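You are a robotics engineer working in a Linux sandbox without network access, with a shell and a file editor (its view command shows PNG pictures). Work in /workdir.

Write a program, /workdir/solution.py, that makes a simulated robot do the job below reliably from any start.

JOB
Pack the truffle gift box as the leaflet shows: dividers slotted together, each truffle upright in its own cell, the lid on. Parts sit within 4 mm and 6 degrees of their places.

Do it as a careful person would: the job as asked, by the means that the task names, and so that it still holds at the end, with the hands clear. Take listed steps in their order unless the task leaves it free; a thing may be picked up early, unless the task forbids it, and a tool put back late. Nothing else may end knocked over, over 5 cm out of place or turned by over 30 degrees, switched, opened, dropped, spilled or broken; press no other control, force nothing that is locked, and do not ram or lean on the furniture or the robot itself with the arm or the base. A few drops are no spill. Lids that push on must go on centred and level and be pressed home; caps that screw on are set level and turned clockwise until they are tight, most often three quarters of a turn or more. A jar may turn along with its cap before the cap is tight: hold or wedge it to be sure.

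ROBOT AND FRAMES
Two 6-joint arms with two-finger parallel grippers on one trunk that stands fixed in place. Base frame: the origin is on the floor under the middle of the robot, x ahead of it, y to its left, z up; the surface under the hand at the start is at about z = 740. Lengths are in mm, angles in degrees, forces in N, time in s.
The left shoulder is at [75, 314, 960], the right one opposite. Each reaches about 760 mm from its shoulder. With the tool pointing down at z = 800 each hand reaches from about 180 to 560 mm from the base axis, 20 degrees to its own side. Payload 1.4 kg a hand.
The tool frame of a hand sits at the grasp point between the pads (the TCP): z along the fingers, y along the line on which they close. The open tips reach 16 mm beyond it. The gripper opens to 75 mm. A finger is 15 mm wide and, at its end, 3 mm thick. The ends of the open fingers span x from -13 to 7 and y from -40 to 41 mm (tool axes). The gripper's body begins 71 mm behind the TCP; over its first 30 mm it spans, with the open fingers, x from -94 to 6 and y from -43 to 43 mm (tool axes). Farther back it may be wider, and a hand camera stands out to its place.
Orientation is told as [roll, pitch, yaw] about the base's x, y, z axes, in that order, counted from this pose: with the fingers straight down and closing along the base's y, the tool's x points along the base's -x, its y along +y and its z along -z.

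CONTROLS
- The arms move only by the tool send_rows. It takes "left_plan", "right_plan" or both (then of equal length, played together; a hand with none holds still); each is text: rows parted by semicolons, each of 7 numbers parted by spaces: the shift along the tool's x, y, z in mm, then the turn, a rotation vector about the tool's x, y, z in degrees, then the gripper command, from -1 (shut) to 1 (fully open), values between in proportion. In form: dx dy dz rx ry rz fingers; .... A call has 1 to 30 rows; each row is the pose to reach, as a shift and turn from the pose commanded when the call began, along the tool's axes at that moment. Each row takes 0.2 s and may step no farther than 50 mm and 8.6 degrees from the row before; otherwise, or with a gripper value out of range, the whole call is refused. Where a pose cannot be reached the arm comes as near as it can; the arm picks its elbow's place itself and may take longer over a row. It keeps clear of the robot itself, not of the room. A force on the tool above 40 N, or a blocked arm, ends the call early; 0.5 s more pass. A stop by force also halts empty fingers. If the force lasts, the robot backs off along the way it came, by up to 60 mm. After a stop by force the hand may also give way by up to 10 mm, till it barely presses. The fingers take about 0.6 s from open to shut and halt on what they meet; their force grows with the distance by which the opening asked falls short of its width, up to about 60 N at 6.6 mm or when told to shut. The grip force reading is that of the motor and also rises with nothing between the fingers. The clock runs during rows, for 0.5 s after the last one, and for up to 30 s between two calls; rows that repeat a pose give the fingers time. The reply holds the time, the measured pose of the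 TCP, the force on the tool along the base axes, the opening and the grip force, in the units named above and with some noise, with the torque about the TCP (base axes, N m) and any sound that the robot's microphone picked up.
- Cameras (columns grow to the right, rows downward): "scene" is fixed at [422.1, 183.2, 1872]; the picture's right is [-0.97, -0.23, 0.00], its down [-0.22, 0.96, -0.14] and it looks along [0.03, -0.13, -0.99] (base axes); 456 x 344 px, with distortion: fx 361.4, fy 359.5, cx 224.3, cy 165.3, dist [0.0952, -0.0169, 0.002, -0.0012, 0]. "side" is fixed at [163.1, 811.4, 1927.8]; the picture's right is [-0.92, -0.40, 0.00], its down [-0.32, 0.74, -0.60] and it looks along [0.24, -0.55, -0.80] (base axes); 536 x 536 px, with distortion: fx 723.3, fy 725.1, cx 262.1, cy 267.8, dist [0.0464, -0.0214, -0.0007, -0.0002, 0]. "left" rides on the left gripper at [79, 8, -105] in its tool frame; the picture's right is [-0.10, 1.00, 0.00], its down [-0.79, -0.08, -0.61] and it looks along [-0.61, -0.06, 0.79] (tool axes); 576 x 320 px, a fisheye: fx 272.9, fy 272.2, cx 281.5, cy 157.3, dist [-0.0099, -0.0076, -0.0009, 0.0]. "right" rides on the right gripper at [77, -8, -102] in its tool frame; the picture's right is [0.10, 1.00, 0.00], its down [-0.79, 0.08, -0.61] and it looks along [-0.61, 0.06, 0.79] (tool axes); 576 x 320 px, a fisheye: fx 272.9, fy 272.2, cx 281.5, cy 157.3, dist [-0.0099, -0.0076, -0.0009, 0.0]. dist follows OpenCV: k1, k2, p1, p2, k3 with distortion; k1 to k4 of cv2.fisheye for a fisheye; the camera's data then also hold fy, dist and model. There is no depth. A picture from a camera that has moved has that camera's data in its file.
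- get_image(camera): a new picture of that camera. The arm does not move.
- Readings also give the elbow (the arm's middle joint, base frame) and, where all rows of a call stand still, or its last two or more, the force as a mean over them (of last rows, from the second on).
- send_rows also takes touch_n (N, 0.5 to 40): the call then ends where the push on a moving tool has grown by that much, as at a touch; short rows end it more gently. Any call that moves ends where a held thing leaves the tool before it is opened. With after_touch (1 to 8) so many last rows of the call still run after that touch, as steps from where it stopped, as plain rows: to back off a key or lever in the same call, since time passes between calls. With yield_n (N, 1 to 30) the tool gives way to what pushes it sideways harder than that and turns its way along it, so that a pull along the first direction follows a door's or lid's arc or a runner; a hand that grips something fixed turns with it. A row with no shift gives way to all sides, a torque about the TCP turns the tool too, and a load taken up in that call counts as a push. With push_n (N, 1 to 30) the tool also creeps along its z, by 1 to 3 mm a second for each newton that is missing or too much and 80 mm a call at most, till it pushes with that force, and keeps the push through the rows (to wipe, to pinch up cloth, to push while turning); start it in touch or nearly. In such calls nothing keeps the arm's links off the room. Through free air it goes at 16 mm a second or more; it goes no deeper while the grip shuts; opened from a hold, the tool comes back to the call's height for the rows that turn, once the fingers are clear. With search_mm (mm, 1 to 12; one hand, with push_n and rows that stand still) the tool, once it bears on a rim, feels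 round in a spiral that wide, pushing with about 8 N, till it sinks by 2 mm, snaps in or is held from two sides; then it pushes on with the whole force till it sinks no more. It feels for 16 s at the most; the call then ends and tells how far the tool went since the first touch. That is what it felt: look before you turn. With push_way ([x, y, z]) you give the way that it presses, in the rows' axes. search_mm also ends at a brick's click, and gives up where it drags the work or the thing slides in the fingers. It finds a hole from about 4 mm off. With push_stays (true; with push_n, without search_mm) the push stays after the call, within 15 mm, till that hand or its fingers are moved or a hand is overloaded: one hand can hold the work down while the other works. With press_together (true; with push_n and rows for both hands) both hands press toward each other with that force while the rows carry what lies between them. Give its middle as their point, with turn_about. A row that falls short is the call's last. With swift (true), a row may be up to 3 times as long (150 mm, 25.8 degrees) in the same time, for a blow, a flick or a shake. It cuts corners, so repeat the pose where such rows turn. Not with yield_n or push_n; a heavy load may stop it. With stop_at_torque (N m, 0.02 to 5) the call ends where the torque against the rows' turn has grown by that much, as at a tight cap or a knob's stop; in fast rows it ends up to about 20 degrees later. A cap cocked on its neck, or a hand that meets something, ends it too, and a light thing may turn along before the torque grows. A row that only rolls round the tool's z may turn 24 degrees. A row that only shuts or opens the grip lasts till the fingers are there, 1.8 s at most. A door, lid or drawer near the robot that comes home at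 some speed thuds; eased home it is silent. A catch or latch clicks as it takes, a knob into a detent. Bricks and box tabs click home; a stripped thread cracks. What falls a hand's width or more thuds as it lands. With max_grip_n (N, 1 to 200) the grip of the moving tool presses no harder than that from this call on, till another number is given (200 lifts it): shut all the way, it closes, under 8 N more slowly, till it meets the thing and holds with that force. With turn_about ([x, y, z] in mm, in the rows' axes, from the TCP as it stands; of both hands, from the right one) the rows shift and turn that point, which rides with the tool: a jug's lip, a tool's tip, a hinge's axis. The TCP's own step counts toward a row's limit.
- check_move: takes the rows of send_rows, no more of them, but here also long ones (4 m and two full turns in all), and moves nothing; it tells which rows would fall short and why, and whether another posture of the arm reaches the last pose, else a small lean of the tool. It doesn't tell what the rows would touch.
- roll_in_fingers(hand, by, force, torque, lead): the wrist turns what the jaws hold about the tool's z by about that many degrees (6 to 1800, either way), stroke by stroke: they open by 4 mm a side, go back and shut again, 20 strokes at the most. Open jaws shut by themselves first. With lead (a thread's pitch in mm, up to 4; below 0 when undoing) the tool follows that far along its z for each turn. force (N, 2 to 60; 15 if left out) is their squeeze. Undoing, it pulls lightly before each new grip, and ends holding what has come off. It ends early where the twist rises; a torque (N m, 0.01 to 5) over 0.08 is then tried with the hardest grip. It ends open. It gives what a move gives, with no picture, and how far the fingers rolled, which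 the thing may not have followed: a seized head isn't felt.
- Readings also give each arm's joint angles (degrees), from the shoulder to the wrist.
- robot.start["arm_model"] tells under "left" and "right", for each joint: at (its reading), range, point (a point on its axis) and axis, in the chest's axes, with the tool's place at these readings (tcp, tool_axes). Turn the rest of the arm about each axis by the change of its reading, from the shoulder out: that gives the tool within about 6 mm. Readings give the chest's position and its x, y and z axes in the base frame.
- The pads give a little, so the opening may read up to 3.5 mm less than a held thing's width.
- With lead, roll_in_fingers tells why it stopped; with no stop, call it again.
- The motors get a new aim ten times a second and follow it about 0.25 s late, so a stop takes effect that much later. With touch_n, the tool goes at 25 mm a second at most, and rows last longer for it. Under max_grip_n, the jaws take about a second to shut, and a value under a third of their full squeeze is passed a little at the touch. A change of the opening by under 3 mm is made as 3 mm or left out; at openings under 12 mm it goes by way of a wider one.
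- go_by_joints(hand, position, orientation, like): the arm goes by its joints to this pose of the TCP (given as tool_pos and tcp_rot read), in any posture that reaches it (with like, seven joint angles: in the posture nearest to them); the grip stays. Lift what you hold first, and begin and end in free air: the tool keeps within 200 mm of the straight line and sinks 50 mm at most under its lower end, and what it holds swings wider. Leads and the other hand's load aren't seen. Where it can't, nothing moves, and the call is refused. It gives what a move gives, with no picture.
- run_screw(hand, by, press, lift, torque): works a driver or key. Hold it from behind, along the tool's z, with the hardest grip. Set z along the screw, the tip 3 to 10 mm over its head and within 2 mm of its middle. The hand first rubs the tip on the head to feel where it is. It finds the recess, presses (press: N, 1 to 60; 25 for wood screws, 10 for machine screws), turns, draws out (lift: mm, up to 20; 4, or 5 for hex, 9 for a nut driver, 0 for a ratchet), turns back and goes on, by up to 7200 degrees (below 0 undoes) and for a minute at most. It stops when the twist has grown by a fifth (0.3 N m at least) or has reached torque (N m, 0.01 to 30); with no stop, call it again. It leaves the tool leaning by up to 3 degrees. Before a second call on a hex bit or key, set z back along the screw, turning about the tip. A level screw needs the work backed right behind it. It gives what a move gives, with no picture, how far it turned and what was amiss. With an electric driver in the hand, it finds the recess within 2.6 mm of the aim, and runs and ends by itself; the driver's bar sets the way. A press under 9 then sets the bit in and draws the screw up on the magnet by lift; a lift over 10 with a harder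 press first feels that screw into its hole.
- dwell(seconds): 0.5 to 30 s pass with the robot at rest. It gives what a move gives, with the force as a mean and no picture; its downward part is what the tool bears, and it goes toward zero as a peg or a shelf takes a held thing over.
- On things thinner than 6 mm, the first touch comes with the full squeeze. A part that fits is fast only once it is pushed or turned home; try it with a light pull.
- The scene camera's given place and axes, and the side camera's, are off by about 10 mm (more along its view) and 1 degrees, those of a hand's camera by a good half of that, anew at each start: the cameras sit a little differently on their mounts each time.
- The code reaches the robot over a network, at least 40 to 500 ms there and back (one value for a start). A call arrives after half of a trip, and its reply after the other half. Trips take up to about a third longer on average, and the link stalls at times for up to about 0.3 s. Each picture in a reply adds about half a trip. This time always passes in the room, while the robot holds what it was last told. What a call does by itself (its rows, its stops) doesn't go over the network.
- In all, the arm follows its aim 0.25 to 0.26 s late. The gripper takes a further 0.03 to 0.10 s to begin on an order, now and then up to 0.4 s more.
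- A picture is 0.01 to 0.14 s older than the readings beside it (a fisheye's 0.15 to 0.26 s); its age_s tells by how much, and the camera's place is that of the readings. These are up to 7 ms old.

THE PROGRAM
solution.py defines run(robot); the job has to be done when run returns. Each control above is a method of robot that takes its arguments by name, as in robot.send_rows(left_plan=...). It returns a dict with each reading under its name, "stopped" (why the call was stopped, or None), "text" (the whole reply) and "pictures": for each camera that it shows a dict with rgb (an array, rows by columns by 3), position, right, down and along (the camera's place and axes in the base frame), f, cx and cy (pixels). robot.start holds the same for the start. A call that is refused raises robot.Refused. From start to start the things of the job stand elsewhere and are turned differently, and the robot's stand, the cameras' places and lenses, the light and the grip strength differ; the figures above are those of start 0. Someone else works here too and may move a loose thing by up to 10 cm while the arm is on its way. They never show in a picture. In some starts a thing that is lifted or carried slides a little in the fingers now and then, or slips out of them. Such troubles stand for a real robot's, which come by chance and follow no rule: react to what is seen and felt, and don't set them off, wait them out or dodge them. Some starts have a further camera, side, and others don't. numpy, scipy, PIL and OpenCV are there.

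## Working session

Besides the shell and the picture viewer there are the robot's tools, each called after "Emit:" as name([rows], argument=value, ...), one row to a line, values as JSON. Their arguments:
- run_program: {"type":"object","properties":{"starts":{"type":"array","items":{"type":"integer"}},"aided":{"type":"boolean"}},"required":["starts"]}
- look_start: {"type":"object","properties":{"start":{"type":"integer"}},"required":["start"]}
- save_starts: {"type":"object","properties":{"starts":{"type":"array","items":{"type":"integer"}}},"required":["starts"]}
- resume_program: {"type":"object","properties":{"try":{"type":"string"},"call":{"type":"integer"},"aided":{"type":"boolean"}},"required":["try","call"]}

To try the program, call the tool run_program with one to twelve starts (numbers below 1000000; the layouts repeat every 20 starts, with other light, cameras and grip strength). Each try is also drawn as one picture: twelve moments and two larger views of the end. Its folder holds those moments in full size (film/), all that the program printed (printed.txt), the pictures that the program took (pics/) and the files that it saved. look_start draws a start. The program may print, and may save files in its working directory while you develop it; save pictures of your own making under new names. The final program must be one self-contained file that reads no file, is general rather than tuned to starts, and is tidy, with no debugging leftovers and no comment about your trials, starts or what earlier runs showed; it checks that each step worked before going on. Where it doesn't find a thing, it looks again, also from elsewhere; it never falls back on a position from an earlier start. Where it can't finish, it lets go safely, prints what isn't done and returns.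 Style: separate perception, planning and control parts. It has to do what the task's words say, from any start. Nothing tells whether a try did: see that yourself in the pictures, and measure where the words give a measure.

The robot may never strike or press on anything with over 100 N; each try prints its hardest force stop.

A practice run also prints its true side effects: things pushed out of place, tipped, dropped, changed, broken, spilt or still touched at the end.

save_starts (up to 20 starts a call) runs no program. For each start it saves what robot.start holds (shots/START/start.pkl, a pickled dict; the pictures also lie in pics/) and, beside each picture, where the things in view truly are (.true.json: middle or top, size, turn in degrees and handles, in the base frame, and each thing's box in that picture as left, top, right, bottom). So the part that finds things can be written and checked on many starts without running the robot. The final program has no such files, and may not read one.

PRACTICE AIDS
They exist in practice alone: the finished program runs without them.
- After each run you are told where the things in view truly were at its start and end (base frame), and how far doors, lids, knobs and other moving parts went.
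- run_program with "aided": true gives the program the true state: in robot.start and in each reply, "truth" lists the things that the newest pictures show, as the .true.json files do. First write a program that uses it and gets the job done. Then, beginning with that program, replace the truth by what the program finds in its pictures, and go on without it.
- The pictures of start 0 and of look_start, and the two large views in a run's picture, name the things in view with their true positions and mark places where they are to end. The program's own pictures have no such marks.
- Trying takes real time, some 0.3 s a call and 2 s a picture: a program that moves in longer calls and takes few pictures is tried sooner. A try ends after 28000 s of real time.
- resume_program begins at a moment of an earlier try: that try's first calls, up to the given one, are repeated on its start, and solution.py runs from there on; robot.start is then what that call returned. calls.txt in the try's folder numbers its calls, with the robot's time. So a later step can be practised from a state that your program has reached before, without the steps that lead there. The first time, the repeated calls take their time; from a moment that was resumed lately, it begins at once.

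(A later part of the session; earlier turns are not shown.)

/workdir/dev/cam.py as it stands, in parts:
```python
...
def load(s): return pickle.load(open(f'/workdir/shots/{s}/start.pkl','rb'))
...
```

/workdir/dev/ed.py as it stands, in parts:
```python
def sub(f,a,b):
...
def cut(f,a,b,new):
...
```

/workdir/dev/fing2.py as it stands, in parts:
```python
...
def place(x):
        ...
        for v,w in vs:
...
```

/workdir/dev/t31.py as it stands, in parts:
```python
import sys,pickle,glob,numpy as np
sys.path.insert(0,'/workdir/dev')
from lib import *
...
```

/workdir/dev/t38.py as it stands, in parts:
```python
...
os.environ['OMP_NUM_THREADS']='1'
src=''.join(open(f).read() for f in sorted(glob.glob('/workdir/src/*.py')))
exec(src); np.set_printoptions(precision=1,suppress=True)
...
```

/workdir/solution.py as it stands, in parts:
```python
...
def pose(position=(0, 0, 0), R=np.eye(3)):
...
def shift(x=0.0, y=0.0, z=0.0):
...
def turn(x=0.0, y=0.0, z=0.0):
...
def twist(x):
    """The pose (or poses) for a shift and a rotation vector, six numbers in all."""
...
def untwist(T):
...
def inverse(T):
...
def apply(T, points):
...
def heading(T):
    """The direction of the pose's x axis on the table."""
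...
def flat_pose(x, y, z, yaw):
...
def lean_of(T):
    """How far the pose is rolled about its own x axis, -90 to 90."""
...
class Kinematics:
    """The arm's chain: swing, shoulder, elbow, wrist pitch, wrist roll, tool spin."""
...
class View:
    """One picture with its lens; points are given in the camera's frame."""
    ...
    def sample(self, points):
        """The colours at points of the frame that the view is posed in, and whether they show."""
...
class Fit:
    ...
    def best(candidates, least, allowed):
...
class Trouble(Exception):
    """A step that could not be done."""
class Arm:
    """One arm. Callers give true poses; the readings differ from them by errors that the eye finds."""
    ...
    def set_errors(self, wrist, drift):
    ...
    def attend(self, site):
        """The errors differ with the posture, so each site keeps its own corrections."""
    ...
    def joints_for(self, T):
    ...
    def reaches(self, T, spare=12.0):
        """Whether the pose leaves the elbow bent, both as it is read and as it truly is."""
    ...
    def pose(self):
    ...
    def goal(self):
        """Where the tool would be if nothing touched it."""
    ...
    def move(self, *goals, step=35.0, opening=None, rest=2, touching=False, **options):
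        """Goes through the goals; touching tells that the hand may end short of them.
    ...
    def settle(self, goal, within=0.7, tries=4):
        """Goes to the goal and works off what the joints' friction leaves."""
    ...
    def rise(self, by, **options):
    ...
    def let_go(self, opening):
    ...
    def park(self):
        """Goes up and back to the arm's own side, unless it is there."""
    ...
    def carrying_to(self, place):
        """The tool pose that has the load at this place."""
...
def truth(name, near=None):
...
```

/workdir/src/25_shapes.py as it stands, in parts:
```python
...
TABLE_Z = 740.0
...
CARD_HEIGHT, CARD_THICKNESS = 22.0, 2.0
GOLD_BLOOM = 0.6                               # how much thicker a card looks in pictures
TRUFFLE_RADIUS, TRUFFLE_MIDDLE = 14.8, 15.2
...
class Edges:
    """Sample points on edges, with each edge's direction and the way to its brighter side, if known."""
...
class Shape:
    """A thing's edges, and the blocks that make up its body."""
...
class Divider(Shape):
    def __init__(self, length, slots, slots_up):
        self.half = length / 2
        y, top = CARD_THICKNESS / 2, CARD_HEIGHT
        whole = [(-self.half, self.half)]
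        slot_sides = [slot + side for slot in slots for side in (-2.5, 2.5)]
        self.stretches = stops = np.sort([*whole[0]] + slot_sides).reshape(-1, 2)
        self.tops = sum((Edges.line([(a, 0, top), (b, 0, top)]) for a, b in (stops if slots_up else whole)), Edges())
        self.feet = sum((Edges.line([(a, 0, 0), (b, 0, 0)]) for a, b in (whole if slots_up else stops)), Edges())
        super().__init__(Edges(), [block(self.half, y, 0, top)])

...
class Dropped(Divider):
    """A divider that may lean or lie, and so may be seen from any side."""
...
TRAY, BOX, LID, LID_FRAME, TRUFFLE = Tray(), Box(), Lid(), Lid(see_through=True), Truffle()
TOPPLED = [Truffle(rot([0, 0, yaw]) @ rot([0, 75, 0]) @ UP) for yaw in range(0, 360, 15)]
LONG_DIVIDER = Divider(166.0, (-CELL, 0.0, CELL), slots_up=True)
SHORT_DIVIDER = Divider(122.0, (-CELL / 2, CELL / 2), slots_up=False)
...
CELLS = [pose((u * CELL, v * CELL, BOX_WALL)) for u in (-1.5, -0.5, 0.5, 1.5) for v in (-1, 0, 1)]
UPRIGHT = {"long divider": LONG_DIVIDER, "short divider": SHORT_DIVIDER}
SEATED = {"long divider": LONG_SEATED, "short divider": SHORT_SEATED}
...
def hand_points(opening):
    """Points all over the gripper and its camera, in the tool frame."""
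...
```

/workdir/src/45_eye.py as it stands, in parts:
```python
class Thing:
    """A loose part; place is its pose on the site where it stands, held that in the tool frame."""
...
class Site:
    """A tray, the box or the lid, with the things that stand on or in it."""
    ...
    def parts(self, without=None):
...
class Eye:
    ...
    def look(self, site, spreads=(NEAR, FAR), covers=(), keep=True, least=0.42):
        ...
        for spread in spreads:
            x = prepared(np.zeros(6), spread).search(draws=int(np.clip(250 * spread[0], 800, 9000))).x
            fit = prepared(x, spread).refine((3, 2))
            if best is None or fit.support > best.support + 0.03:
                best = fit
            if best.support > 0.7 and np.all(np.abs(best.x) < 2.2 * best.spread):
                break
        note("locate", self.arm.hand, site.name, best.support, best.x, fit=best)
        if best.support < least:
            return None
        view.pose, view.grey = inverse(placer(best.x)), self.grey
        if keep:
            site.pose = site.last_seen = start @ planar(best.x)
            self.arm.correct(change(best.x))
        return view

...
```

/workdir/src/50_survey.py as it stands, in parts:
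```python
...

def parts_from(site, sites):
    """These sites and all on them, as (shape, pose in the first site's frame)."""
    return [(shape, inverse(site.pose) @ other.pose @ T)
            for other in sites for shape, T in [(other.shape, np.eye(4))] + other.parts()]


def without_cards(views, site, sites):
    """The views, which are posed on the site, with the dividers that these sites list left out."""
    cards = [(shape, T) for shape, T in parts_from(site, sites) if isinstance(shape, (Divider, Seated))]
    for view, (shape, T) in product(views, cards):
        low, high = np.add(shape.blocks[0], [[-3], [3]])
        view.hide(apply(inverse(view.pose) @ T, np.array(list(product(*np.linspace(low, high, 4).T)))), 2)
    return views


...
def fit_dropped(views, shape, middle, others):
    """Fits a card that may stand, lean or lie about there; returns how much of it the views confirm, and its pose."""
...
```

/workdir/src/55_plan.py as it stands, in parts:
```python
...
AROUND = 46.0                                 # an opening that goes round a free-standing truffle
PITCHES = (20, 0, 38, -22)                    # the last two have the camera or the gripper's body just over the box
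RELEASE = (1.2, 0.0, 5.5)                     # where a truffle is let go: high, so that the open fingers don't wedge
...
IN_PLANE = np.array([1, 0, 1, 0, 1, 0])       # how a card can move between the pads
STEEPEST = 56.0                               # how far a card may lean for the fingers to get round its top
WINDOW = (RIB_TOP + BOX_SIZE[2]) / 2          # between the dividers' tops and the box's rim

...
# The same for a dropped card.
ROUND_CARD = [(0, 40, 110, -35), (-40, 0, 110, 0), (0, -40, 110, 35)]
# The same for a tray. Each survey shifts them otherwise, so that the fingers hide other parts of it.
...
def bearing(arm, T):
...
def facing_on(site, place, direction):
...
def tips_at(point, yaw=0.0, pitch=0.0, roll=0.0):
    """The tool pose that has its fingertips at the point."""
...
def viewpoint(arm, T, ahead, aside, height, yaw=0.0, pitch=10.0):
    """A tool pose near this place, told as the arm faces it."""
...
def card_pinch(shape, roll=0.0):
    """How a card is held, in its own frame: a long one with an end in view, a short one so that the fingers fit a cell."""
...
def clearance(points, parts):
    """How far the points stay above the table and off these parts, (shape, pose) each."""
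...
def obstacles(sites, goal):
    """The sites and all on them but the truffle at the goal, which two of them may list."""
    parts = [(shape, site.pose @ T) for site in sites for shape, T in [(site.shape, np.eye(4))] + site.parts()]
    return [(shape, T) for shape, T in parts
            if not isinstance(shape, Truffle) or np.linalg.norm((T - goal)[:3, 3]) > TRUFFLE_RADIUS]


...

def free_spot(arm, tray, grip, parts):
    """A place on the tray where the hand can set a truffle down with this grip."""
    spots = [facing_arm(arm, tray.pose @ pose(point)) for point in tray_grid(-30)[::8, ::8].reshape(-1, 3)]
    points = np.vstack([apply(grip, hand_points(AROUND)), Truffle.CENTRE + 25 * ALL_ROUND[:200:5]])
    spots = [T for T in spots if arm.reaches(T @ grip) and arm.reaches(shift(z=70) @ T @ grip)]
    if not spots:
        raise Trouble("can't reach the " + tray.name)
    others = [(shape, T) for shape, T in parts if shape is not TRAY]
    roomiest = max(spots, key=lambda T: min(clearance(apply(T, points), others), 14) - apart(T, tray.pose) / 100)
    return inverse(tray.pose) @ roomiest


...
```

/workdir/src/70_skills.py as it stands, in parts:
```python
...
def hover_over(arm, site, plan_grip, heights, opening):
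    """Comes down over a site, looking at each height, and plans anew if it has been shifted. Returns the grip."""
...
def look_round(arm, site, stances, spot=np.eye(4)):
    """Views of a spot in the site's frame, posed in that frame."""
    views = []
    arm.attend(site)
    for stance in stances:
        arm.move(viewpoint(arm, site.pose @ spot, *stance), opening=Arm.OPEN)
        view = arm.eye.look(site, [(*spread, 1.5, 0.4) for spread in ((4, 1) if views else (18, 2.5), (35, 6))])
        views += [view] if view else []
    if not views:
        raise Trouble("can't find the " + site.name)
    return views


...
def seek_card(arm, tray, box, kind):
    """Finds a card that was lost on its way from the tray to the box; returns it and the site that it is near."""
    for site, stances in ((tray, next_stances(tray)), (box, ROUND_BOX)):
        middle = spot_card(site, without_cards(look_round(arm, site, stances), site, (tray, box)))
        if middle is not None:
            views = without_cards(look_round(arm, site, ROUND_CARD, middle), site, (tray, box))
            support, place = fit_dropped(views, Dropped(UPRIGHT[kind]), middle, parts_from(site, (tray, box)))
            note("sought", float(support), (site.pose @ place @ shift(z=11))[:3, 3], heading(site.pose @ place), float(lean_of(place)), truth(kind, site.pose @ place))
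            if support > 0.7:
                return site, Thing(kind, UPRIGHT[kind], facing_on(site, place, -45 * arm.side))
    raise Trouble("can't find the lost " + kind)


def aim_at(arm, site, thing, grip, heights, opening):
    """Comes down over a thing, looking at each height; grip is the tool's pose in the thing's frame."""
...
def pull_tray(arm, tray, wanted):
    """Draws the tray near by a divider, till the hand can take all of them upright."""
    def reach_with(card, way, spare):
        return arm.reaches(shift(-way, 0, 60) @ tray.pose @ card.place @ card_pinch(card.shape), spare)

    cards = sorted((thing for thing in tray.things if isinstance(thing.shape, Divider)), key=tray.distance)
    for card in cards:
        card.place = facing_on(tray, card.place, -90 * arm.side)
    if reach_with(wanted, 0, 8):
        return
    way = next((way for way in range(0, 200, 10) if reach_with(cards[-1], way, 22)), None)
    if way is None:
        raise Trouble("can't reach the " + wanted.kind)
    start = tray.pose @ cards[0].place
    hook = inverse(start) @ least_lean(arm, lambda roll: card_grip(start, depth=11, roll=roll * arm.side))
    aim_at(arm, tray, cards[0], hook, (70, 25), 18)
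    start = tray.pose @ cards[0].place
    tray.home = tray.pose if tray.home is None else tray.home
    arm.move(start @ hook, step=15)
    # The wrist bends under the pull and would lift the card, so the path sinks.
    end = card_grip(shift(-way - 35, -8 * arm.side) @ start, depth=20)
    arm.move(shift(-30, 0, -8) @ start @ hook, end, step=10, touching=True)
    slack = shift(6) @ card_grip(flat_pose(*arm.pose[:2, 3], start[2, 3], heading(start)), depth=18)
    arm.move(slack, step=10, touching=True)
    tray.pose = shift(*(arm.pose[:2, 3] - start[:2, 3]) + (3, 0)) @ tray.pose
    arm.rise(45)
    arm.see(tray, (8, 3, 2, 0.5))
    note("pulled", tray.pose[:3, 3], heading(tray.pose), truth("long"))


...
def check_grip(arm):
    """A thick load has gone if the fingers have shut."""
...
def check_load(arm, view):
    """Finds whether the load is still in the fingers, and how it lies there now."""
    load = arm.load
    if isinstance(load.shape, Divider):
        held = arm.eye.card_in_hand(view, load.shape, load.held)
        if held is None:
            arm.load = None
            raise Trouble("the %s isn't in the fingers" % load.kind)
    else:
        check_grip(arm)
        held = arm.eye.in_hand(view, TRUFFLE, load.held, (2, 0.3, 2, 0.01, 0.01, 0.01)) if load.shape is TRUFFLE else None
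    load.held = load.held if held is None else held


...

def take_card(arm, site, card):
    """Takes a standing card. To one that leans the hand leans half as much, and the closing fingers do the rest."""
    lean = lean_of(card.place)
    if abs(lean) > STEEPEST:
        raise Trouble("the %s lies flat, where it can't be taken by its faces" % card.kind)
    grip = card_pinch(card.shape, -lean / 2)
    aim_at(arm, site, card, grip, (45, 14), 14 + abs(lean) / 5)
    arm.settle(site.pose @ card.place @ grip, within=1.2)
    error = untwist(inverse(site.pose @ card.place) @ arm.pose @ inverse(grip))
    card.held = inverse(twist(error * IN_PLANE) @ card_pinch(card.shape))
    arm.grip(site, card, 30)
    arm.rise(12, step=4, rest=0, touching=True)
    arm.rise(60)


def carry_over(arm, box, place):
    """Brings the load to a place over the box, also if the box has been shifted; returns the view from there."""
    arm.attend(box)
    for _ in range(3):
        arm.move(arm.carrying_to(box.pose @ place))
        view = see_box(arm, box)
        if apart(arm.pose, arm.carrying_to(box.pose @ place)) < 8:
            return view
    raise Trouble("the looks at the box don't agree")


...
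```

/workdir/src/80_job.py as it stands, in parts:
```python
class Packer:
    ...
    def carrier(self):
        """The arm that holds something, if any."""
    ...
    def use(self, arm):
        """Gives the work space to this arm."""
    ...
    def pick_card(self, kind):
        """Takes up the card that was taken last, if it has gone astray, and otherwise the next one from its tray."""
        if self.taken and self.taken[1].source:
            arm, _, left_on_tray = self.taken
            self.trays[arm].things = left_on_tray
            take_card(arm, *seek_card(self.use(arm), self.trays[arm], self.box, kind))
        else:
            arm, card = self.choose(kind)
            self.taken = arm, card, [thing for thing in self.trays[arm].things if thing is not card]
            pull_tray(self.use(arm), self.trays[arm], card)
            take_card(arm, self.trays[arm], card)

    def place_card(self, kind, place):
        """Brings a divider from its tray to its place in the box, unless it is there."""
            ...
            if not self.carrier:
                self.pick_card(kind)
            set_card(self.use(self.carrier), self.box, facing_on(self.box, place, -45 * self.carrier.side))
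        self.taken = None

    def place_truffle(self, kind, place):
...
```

```bash
cd /workdir && cp -r src old/src_056 && python - <<'E'
import pickle
for s in ('4001','4013'):
    L=pickle.load(open(f'runs/056_start{s}/log.pkl','rb'))
    print(s,[(e['n'],[(t['centre'][:2],t['yaw']) for t in e['truth'] or [] if 'gift box'==t['name']]) for e in L if 34<=e['n']<=46])
E
cat > /tmp/p.py <<'E'
import sys; sys.path.insert(0,'/workdir/dev')
from ed import *
sub('src/25_shapes.py','''        self.feet = sum(''','''        self.notches = np.array([(slot, 0, top - 5 if slots_up else 5) for slot in slots])
        self.feet = sum(''')
sub('src/25_shapes.py','''TOPPLED = [''','''AIR = Shape(Edges(), [])   # for a site that shows nothing: there the hand goes by its readings
TOPPLED = [''')
sub('src/45_eye.py','if best.support < least:','if best.support < least and site.shape is not AIR:')
open('/workdir/src/50_survey.py','a').write('''

def notch_contrast(views, shape, T):
    """How clearly a card's slots show where this pose has them."""
    points, total = shape.notches[:, None] + np.outer((-7, 7, *range(-3, 4)), (1, 0, 0)), 0.0
    for view in views:
        colours, shown = view.sample(apply(T, points))
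        against_flanks = np.linalg.norm(colours[:, 2:, None] - colours[:, None, :2], axis=-1).min(-1)
        total += against_flanks.max(1) @ shown.all(1)
    note("notches", float(total))
    return total


def find_dropped(views, kind, middle, others):
    """The card that is about there, or None. Of one that lies, its slots tell which edge is its top."""
    support, T = fit_dropped(views, Dropped(UPRIGHT[kind]), middle, others)
    if abs(lean_of(T)) > STEEPEST:
        T = max((T, T @ shift(z=CARD_HEIGHT) @ turn(x=180)), key=lambda T: notch_contrast(views, UPRIGHT[kind], T))
    return Thing(kind, UPRIGHT[kind], T) if support > 0.6 else None
''')
sub('src/55_plan.py','''STEEPEST = 56.0                               # how far a card may lean for the fingers to get round its top
''','')
sub('src/25_shapes.py','''GOLD_BLOOM =''','''STEEPEST = 56.0                                # a card that leans farther lies: no finger gets behind its top
GOLD_BLOOM =''')
sub('src/55_plan.py','ROUND_CARD = [(0, 40, 110, -35), (-40, 0, 110, 0), (0, -40, 110, 35)]','ROUND_CARD = [(0, 40, 98, -35), (-40, 0, 98, 0), (0, -40, 98, 35)]')
sub('src/55_plan.py','''def free_spot(''','''def meeting_place(giver, box, lean=20.0, short=0.0):
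    """Where a card is passed to the other hand: beyond the box, across the giver's arm, and leaning away from it."""
    spot = shift(y=-125 * giver.side) @ box.pose
    frame = flat_pose(*spot[:2, 3], TABLE_Z + 85, bearing(giver, spot)) @ shift(-short)
    return frame @ turn(z=90 * giver.side) @ turn(x=lean * giver.side)


def edge_pinch(arm, site, card, box, parts):
    """How a lying card is taken by its edges, in its own frame, so that the other hand's grip stays free."""
    T, options = site.pose @ card.place, []
    for along, yaw in product((46, 52) if card.shape is SHORT_DIVIDER else (30, 40, 50, 60, 70), (0, 180)):
        grip = shift(along, 0, CARD_HEIGHT / 2) @ turn(x=-90 * arm.side) @ tips_at((0, 0, -3.5), yaw)
        if all(arm.reaches(place @ grip) for place in (T, shift(z=60) @ T, meeting_place(arm, box))):
            room = clearance(apply(shift(z=4) @ T @ grip, hand_points(ASTRIDE)), parts)
            options.append((min(room, 5) - along / 30, grip))
    if not options:
        raise Trouble("can't reach the lost " + card.kind)
    note("edges", [round(o[0], 1) for o in options])
    return max(options, key=lambda option: option[0])[1]


def free_spot(''')
sub('src/55_plan.py','''PITCHES = ''','''ASTRIDE = CARD_HEIGHT + 12                    # an opening that goes round a lying card
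PITCHES = ''')
sub('src/70_skills.py','''    for stance in stances:
        arm.move(viewpoint(arm, site.pose @ spot, *stance), opening=Arm.OPEN)''','''    for ahead, aside, height, yaw in stances:
        arm.move(viewpoint(arm, site.pose @ spot, ahead, aside, height + spot[2, 3], yaw), opening=Arm.OPEN)''')
cut('src/70_skills.py','            support, place = fit_dropped(','    raise Trouble("can\'t find the lost','''            card = find_dropped(views, kind, middle, parts_from(site, (tray, box)))
            if card:
                note("sought", (site.pose @ card.place @ shift(z=11))[:3, 3], heading(site.pose @ card.place), float(lean_of(card.place)), truth(kind, site.pose @ card.place))
                return site, card
''')
cut('src/70_skills.py','def take_card(','def carry_over(','''def pinch_card(arm, site, card):
    """Grips a standing card. To one that leans the hand leans half as much, and the closing fingers do the rest."""
    card.place = facing_on(site, card.place, -45 * arm.side)
    lean = lean_of(card.place)
    grip = card_pinch(card.shape, -lean / 2)
    aim_at(arm, site, card, grip, (45, 14), 14 + abs(lean) / 5)
    arm.settle(site.pose @ card.place @ grip, within=1.2)
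    error = untwist(inverse(site.pose @ card.place) @ arm.pose @ inverse(grip))
    card.held = inverse(twist(error * IN_PLANE) @ card_pinch(card.shape))
    arm.grip(site, card, 30)


def take_card(arm, site, card):
    pinch_card(arm, site, card)
    arm.rise(12, step=4, rest=0, touching=True)
    arm.rise(60)


def take_lying_card(arm, site, card, tray, box):
    """Lifts a card by its edges, so lightly that it doesn't buckle."""
    if card.place[2, 1] * arm.side < 0:
        card.place = card.place @ turn(z=180)
    grip = edge_pinch(arm, site, card, box, parts_from(site, (tray, box), site.pose))
    hover_over(arm, site, lambda: card.place @ grip, (50, 18), ASTRIDE)
    arm.move(site.pose @ card.place @ grip, step=5, touching=True)
    arm.rise(max(arm.pose[2, 3] - arm.goal[2, 3], 0), touching=True)
    card.shape, card.held = Dropped(card.shape), inverse(grip)
    arm.grip(site, card, 4)
    arm.rise(12, step=4, rest=0, touching=True)
    arm.rise(58, step=15)
    check_grip(arm)


def hand_over(giver, taker, box):
    """Turns a card that is held by its edges upright, and passes it to the other hand, which takes it by its faces."""
    giver.attend(box)
    giver.move(*(giver.carrying_to(meeting_place(giver, box, *stage)) for stage in ((90, 160), (20, 0))), step=20)
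    check_grip(giver)
    air = Site("air", AIR)
    air.pose = shift(z=TABLE_Z)
    middle = inverse(air.pose) @ giver.pose @ giver.load.held @ shift(z=CARD_HEIGHT / 2)
    taker.attend(box)
    card = find_dropped(look_round(taker, air, ROUND_CARD, middle), giver.load.kind, middle, [])
    note("meet", (air.pose @ middle)[:3, 3], card and ((air.pose @ card.place @ shift(z=11))[:3, 3], heading(card.place), float(lean_of(card.place))), truth(giver.load.kind, middle))
    if not card or abs(lean_of(card.place)) > STEEPEST:
        raise Trouble("lost sight of the " + giver.load.kind)
    pinch_card(taker, air, card)
    card.source, card.place = giver.load.source, giver.load.place
    giver.let_go(ASTRIDE)
    giver.move(giver.goal @ shift(z=-50), step=15)
    taker.rise(25)
    giver.park()


''')
sub('src/70_skills.py','''    for card in cards:
        card.place = facing_on(tray, card.place, -90 * arm.side)''','''    for card in cards:
        card.place = facing_on(tray, card.place, -45 * arm.side)''')
sub('src/70_skills.py','''    if isinstance(load.shape, Divider):
        held = arm.eye.card''','''    if load.shape in UPRIGHT.values():
        held = arm.eye.card''')
cut('src/50_survey.py','def parts_from(','def without_cards','''def parts_of(sites, frame=np.eye(4)):
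    """These sites and all on them, as (shape, pose in the frame)."""
    return [(shape, inverse(frame) @ site.pose @ T) for site in sites for shape, T in [(site.shape, np.eye(4))] + site.parts()]


''')
sub('src/50_survey.py','parts_from(site, sites)','parts_of(sites, site.pose)')
sub('src/70_skills.py','parts_from(site, (tray, box), site.pose)','parts_of((tray, box))')
sub('src/70_skills.py','parts_from(site, (tray, box))','parts_of((tray, box), site.pose)')
sub('src/55_plan.py','''    parts = [(shape, site.pose @ T) for site in sites for shape, T in [(site.shape, np.eye(4))] + site.parts()]
    return [(shape, T) for shape, T in parts
''','''    return [(shape, T) for shape, T in parts_of(sites)
''')
sub('src/80_job.py','''            take_card(arm, *seek_card(self.use(arm), self.trays[arm], self.box, kind))
''','''            site, card = seek_card(self.use(arm), self.trays[arm], self.box, kind)
            if abs(lean_of(card.place)) > STEEPEST:
                take_lying_card(arm, site, card, self.trays[arm], self.box)
            else:
                take_card(arm, site, card)
''')
sub('src/80_job.py','''                self.pick_card(kind)
''','''                self.pick_card(kind)
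            if isinstance(self.carrier.load.shape, Dropped):
                hand_over(*sorted(self.arms, key=lambda arm: arm.load is None), self.box)
''')
E
python /tmp/p.py; sh dev/mk.sh e22; python dev/names.py solution.py | head -1
cat > dev/t39.py <<'E'
import sys,glob,pickle,time,os
src=''.join(open(f).read() for f in sorted(glob.glob('/workdir/src/*.py')))
exec(src); np.set_printoptions(precision=1,suppress=True)
def note(tag,*a,fit=None):
    if tag in('notches','edges'): print('   ',tag,*a,end='')
class A(Arm):
    def __init__(s,side): s.side=side; s.chain=Kinematics(side); s.set_errors(np.zeros(3),np.zeros(3))
box=Site('b',BOX); box.pose=flat_pose(408,15,TABLE_Z,90)
for side in (1,-1):
    g,t=A(side),A(-side)
    for yaw in (0,180):
        grip = shift(46, 0, 11) @ turn(x=-90 * side) @ tips_at((0, 0, -3.5), yaw)
        for st in ((90,160),(20,0)): print(side,yaw,st,(meeting_place(g,box,*st)@grip)[:3,3],*g.joints_for(meeting_place(g,box,*st)@grip), g.reaches(meeting_place(g,box,*st)@grip))
    M=meeting_place(g,box); print(' taker',heading(M),lean_of(M),*t.joints_for(shift(z=45)@M@card_pinch(LONG_DIVIDER,-lean_of(M)/2)))
for s in '4001 4002 4004 4006 4012 4013'.split():
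    short=s in('4006','4012','4013'); kind='short divider' if short else 'long divider'
    for f in sorted(glob.glob(f'/workdir/runs/056_start{s}/views_*.pkl')):
        d=pickle.load(open(f,'rb'))
        if np.allclose(d['spot'],np.eye(4)): continue
        views=[]
        for v in d['views']:
            w=View.__new__(View); w.__dict__.update(v); w._responses={}; views.append(w)
        tray=Site('t',TRAY); tray.pose=d['pose']; box.pose=d['box']; arm=A(-1 if short else 1)
        card=find_dropped(views,kind,d['spot'],parts_of((tray,box),tray.pose))
        if card.place[2, 1] * arm.side < 0: card.place = card.place @ turn(z=180)
        try: grip=edge_pinch(arm,tray,card,box,parts_of((tray,box)))
        except Trouble as e: print(s,e); continue
        W=tray.pose@card.place; print('\n',s,'top',W[:3,2],'tcp',(W@grip)[:3,3],arm.joints_for(W@grip)[0])
        break
E
python dev/t39.py
```

```text
4001 [(34, [([408.0, 7.0], -88.0)]), (36, [([408.0, 7.0], -88.0)]), (39, [([408.0, 7.0], -88.0)]), (40, [([408.0, 7.0], -88.0)]), (42, [([462.0, -19.0], -89.0)]), (44, [([462.0, -19.0], -89.0)]), (46, [([462.0, -19.0], -89.0)])]
4013 [(34, [([407.0, 17.0], -88.0)]), (36, [([407.0, 17.0], -88.0)]), (39, [([407.0, 17.0], -88.0)]), (40, [([407.0, 17.0], -88.0)]), (42, [([462.0, 43.0], -88.0)]), (44, [([462.0, 43.0], -88.0)]), (46, [([462.0, 43.0], -88.0)])]
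undefined [('_s', '<module>')]
1 0 (90, 160) [346.7  33.4 837.5] [ -36.6   34.1   79.5 -113.6    0.    77. ] 119.29920791429663 True
1 0 (20, 0) [437.9 -74.1 839.6] [ -36.1   44.3  109.7 -223.4  -12.7   85.3] 218.94770476882815 True
1 180 (90, 160) [346.7  33.4 837.5] [ -49.4   32.    82.9 -114.9    0.   -90.3] 129.10043834704845 True
1 180 (20, 0) [437.9 -74.1 839.6] [ -49.4   43.3  112.6 -225.9   -0.3  -90.1] 229.69199247061562 True
 taker 40.32394733398684 20.0 [ 24.3  36.9  61.2 -95.3   9.6  16.3] 71.79160187365272
-1 0 (90, 160) [351.6  -5.4 837.5] [  39.3   38.8   71.7 -110.4    0.   -77.7] 97.62284129707217 True
-1 0 (20, 0) [439.1 105.2 839.6] [  38.9   46.7  103.5 -219.7   12.   -85.6] 196.5355359198865 True
-1 180 (90, 160) [351.6  -5.4 837.5] [  51.4   36.7   75.1 -111.8    0.    90.3] 106.93233197932193 True
-1 180 (20, 0) [439.1 105.2 839.6] [  51.4   45.7  106.3 -222.     0.3   90.1] 206.67606006638687 True
 taker -38.34079273386319 -20.0 [-20.4  34.1  65.8 -96.8  -9.5 -18.2] 82.8014914159815
    notches 28.62360954284668    notches 1608.8739013671875    edges [np.float64(3.0), np.float64(3.1), np.float64(1.8), np.float64(1.9), np.float64(0.6), np.float64(0.7), np.float64(-0.7), np.float64(-0.6), np.float64(-1.9), np.float64(-1.8)]
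 4001 top [-1.  -0.1 -0. ] tcp [490.3 184.  756.7] [ -11.6   49.3   72.1 -120.2    5.   109.9]
    notches 24.522701263427734    notches 960.433349609375    edges [np.float64(1.0), np.float64(0.9), np.float64(0.7), np.float64(0.6), np.float64(1.0), np.float64(1.0), np.float64(1.3), np.float64(1.3), np.float64(1.7), np.float64(1.6)]
 4002 top [ 1.  0. -0.] tcp [494.3 251.7 763.8] [  -2.    48.6   72.  -120.2    3.7   92.5]
    notches 33.02970886230469    notches 1021.5525512695312    edges [np.float64(-3.5), np.float64(-0.2), np.float64(-3.0), np.float64(-1.3), np.float64(-3.0), np.float64(-2.3), np.float64(-4.3), np.float64(-3.4), np.float64(-4.8), np.float64(-4.8)]
 4004 top [-1.  -0.  -0.1] tcp [487.7 139.5 754.7] [ -17.3   48.6   74.4 -125.8    5.4  109.5]
    notches 451.3654479980469    notches 25.337089538574224006 can't reach the lost short divider
    notches 437.86273193359375    notches 22.7860679626464844006 can't reach the lost short divider
    notches 22.85720443725586    notches 689.5573730468754012 can't reach the lost short divider
    notches 25.393924713134766    notches 729.4099121093754012 can't reach the lost short divider
    notches 30.154600143432617    notches 719.0184936523438    edges [np.float64(1.1), np.float64(0.8)]
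 4013 top [-0.9  0.5 -0.1] tcp [ 506.1 -166.2  763.7] [  22.2   66.1   39.5 -104.3   -6.4   36.5]
```

```bash
cd /workdir && ls src dev old && wc -l src/*.py && cat dev/mk.sh && cat dev/final.py
```

```text
dev:
base.py
cam.py
cardlog.py
col1.py
crop.py
dbg.py
e1.py
e10.py
e11.py
e12.py
e13.py
e14.py
e2.py
e20.py
e21.py
e22.py
e3.py
e4.py
e5.py
e6.py
e7.py
e8.py
e9.py
ed.py
endcheck.py
ends.py
final.py
fing.py
fing2.py
g1.py
g10.py
g2.py
g3.py
g4.py
g5.py
g6.py
g7.py
g8.py
g9.py
kin0.py
lib.py
mem.py
mk.sh
mont.py
n.sh
names.py
old3.py
plot.py
reg1.py
reg2.py
reg3.py
reg4.py
shapes0.py
sum.py
t1.py
t10.py
t11.py
t12.py
t13.py
t14.py
t15.py
t16.py
t17.py
t18.py
t19.py
t2.py
t20.py
t21.py
t22.py
t23.py
t24.py
t25.py
t26.py
t27.py
t28.py
t29.py
t3.py
t30.py
t31.py
t32.py
t33.py
t34.py
t35.py
t36.py
t37.py
t38.py
t39.py
t4.py
t5.py
t6.py
t7.py
t8.py
t9.py
truth.py

old:
final_046.py
final_054.py
src_023
src_024
src_025
src_028
src_030
src_034
src_039
src_043
src_053
src_054
src_056

src:
05_head.py
10_geom.py
20_kin.py
25_shapes.py
30_view.py
35_fit.py
40_find.py
45_eye.py
50_survey.py
55_plan.py
60_arm.py
70_skills.py
80_job.py
     8 src/05_head.py
   113 src/10_geom.py
    38 src/20_kin.py
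   304 src/25_shapes.py
   171 src/30_view.py
   108 src/35_fit.py
    50 src/40_find.py
   210 src/45_eye.py
   284 src/50_survey.py
   239 src/55_plan.py
   193 src/60_arm.py
   607 src/70_skills.py
   288 src/80_job.py
  2613 total
cd /workdir; cat src/*.py dev/dbg.py dev/$1.py > solution.py; python -c "import ast;ast.parse(open('solution.py').read())"
"""builds the final solution.py: src without the dev hooks"""
import ast,glob
s=''.join(open(f).read() for f in sorted(glob.glob('/workdir/src/*.py')))
drop=set()
for n in ast.walk(ast.parse(s)):
    if isinstance(n,ast.Expr) and isinstance(n.value,ast.Call) and getattr(n.value.func,'id','') in('note','checkpoint'):
        drop|=set(range(n.lineno,n.end_lineno+1))
s=''.join(l for k,l in enumerate(s.splitlines(True),1) if k not in drop)
ast.parse(s); assert 'truth' not in s and 'note(' not in s and 'open(' not in s
open('/workdir/solution.py','w').write(s); print(len(s),'bytes',s.count('\n'),'lines; longest',max(map(len,s.splitlines())))
```

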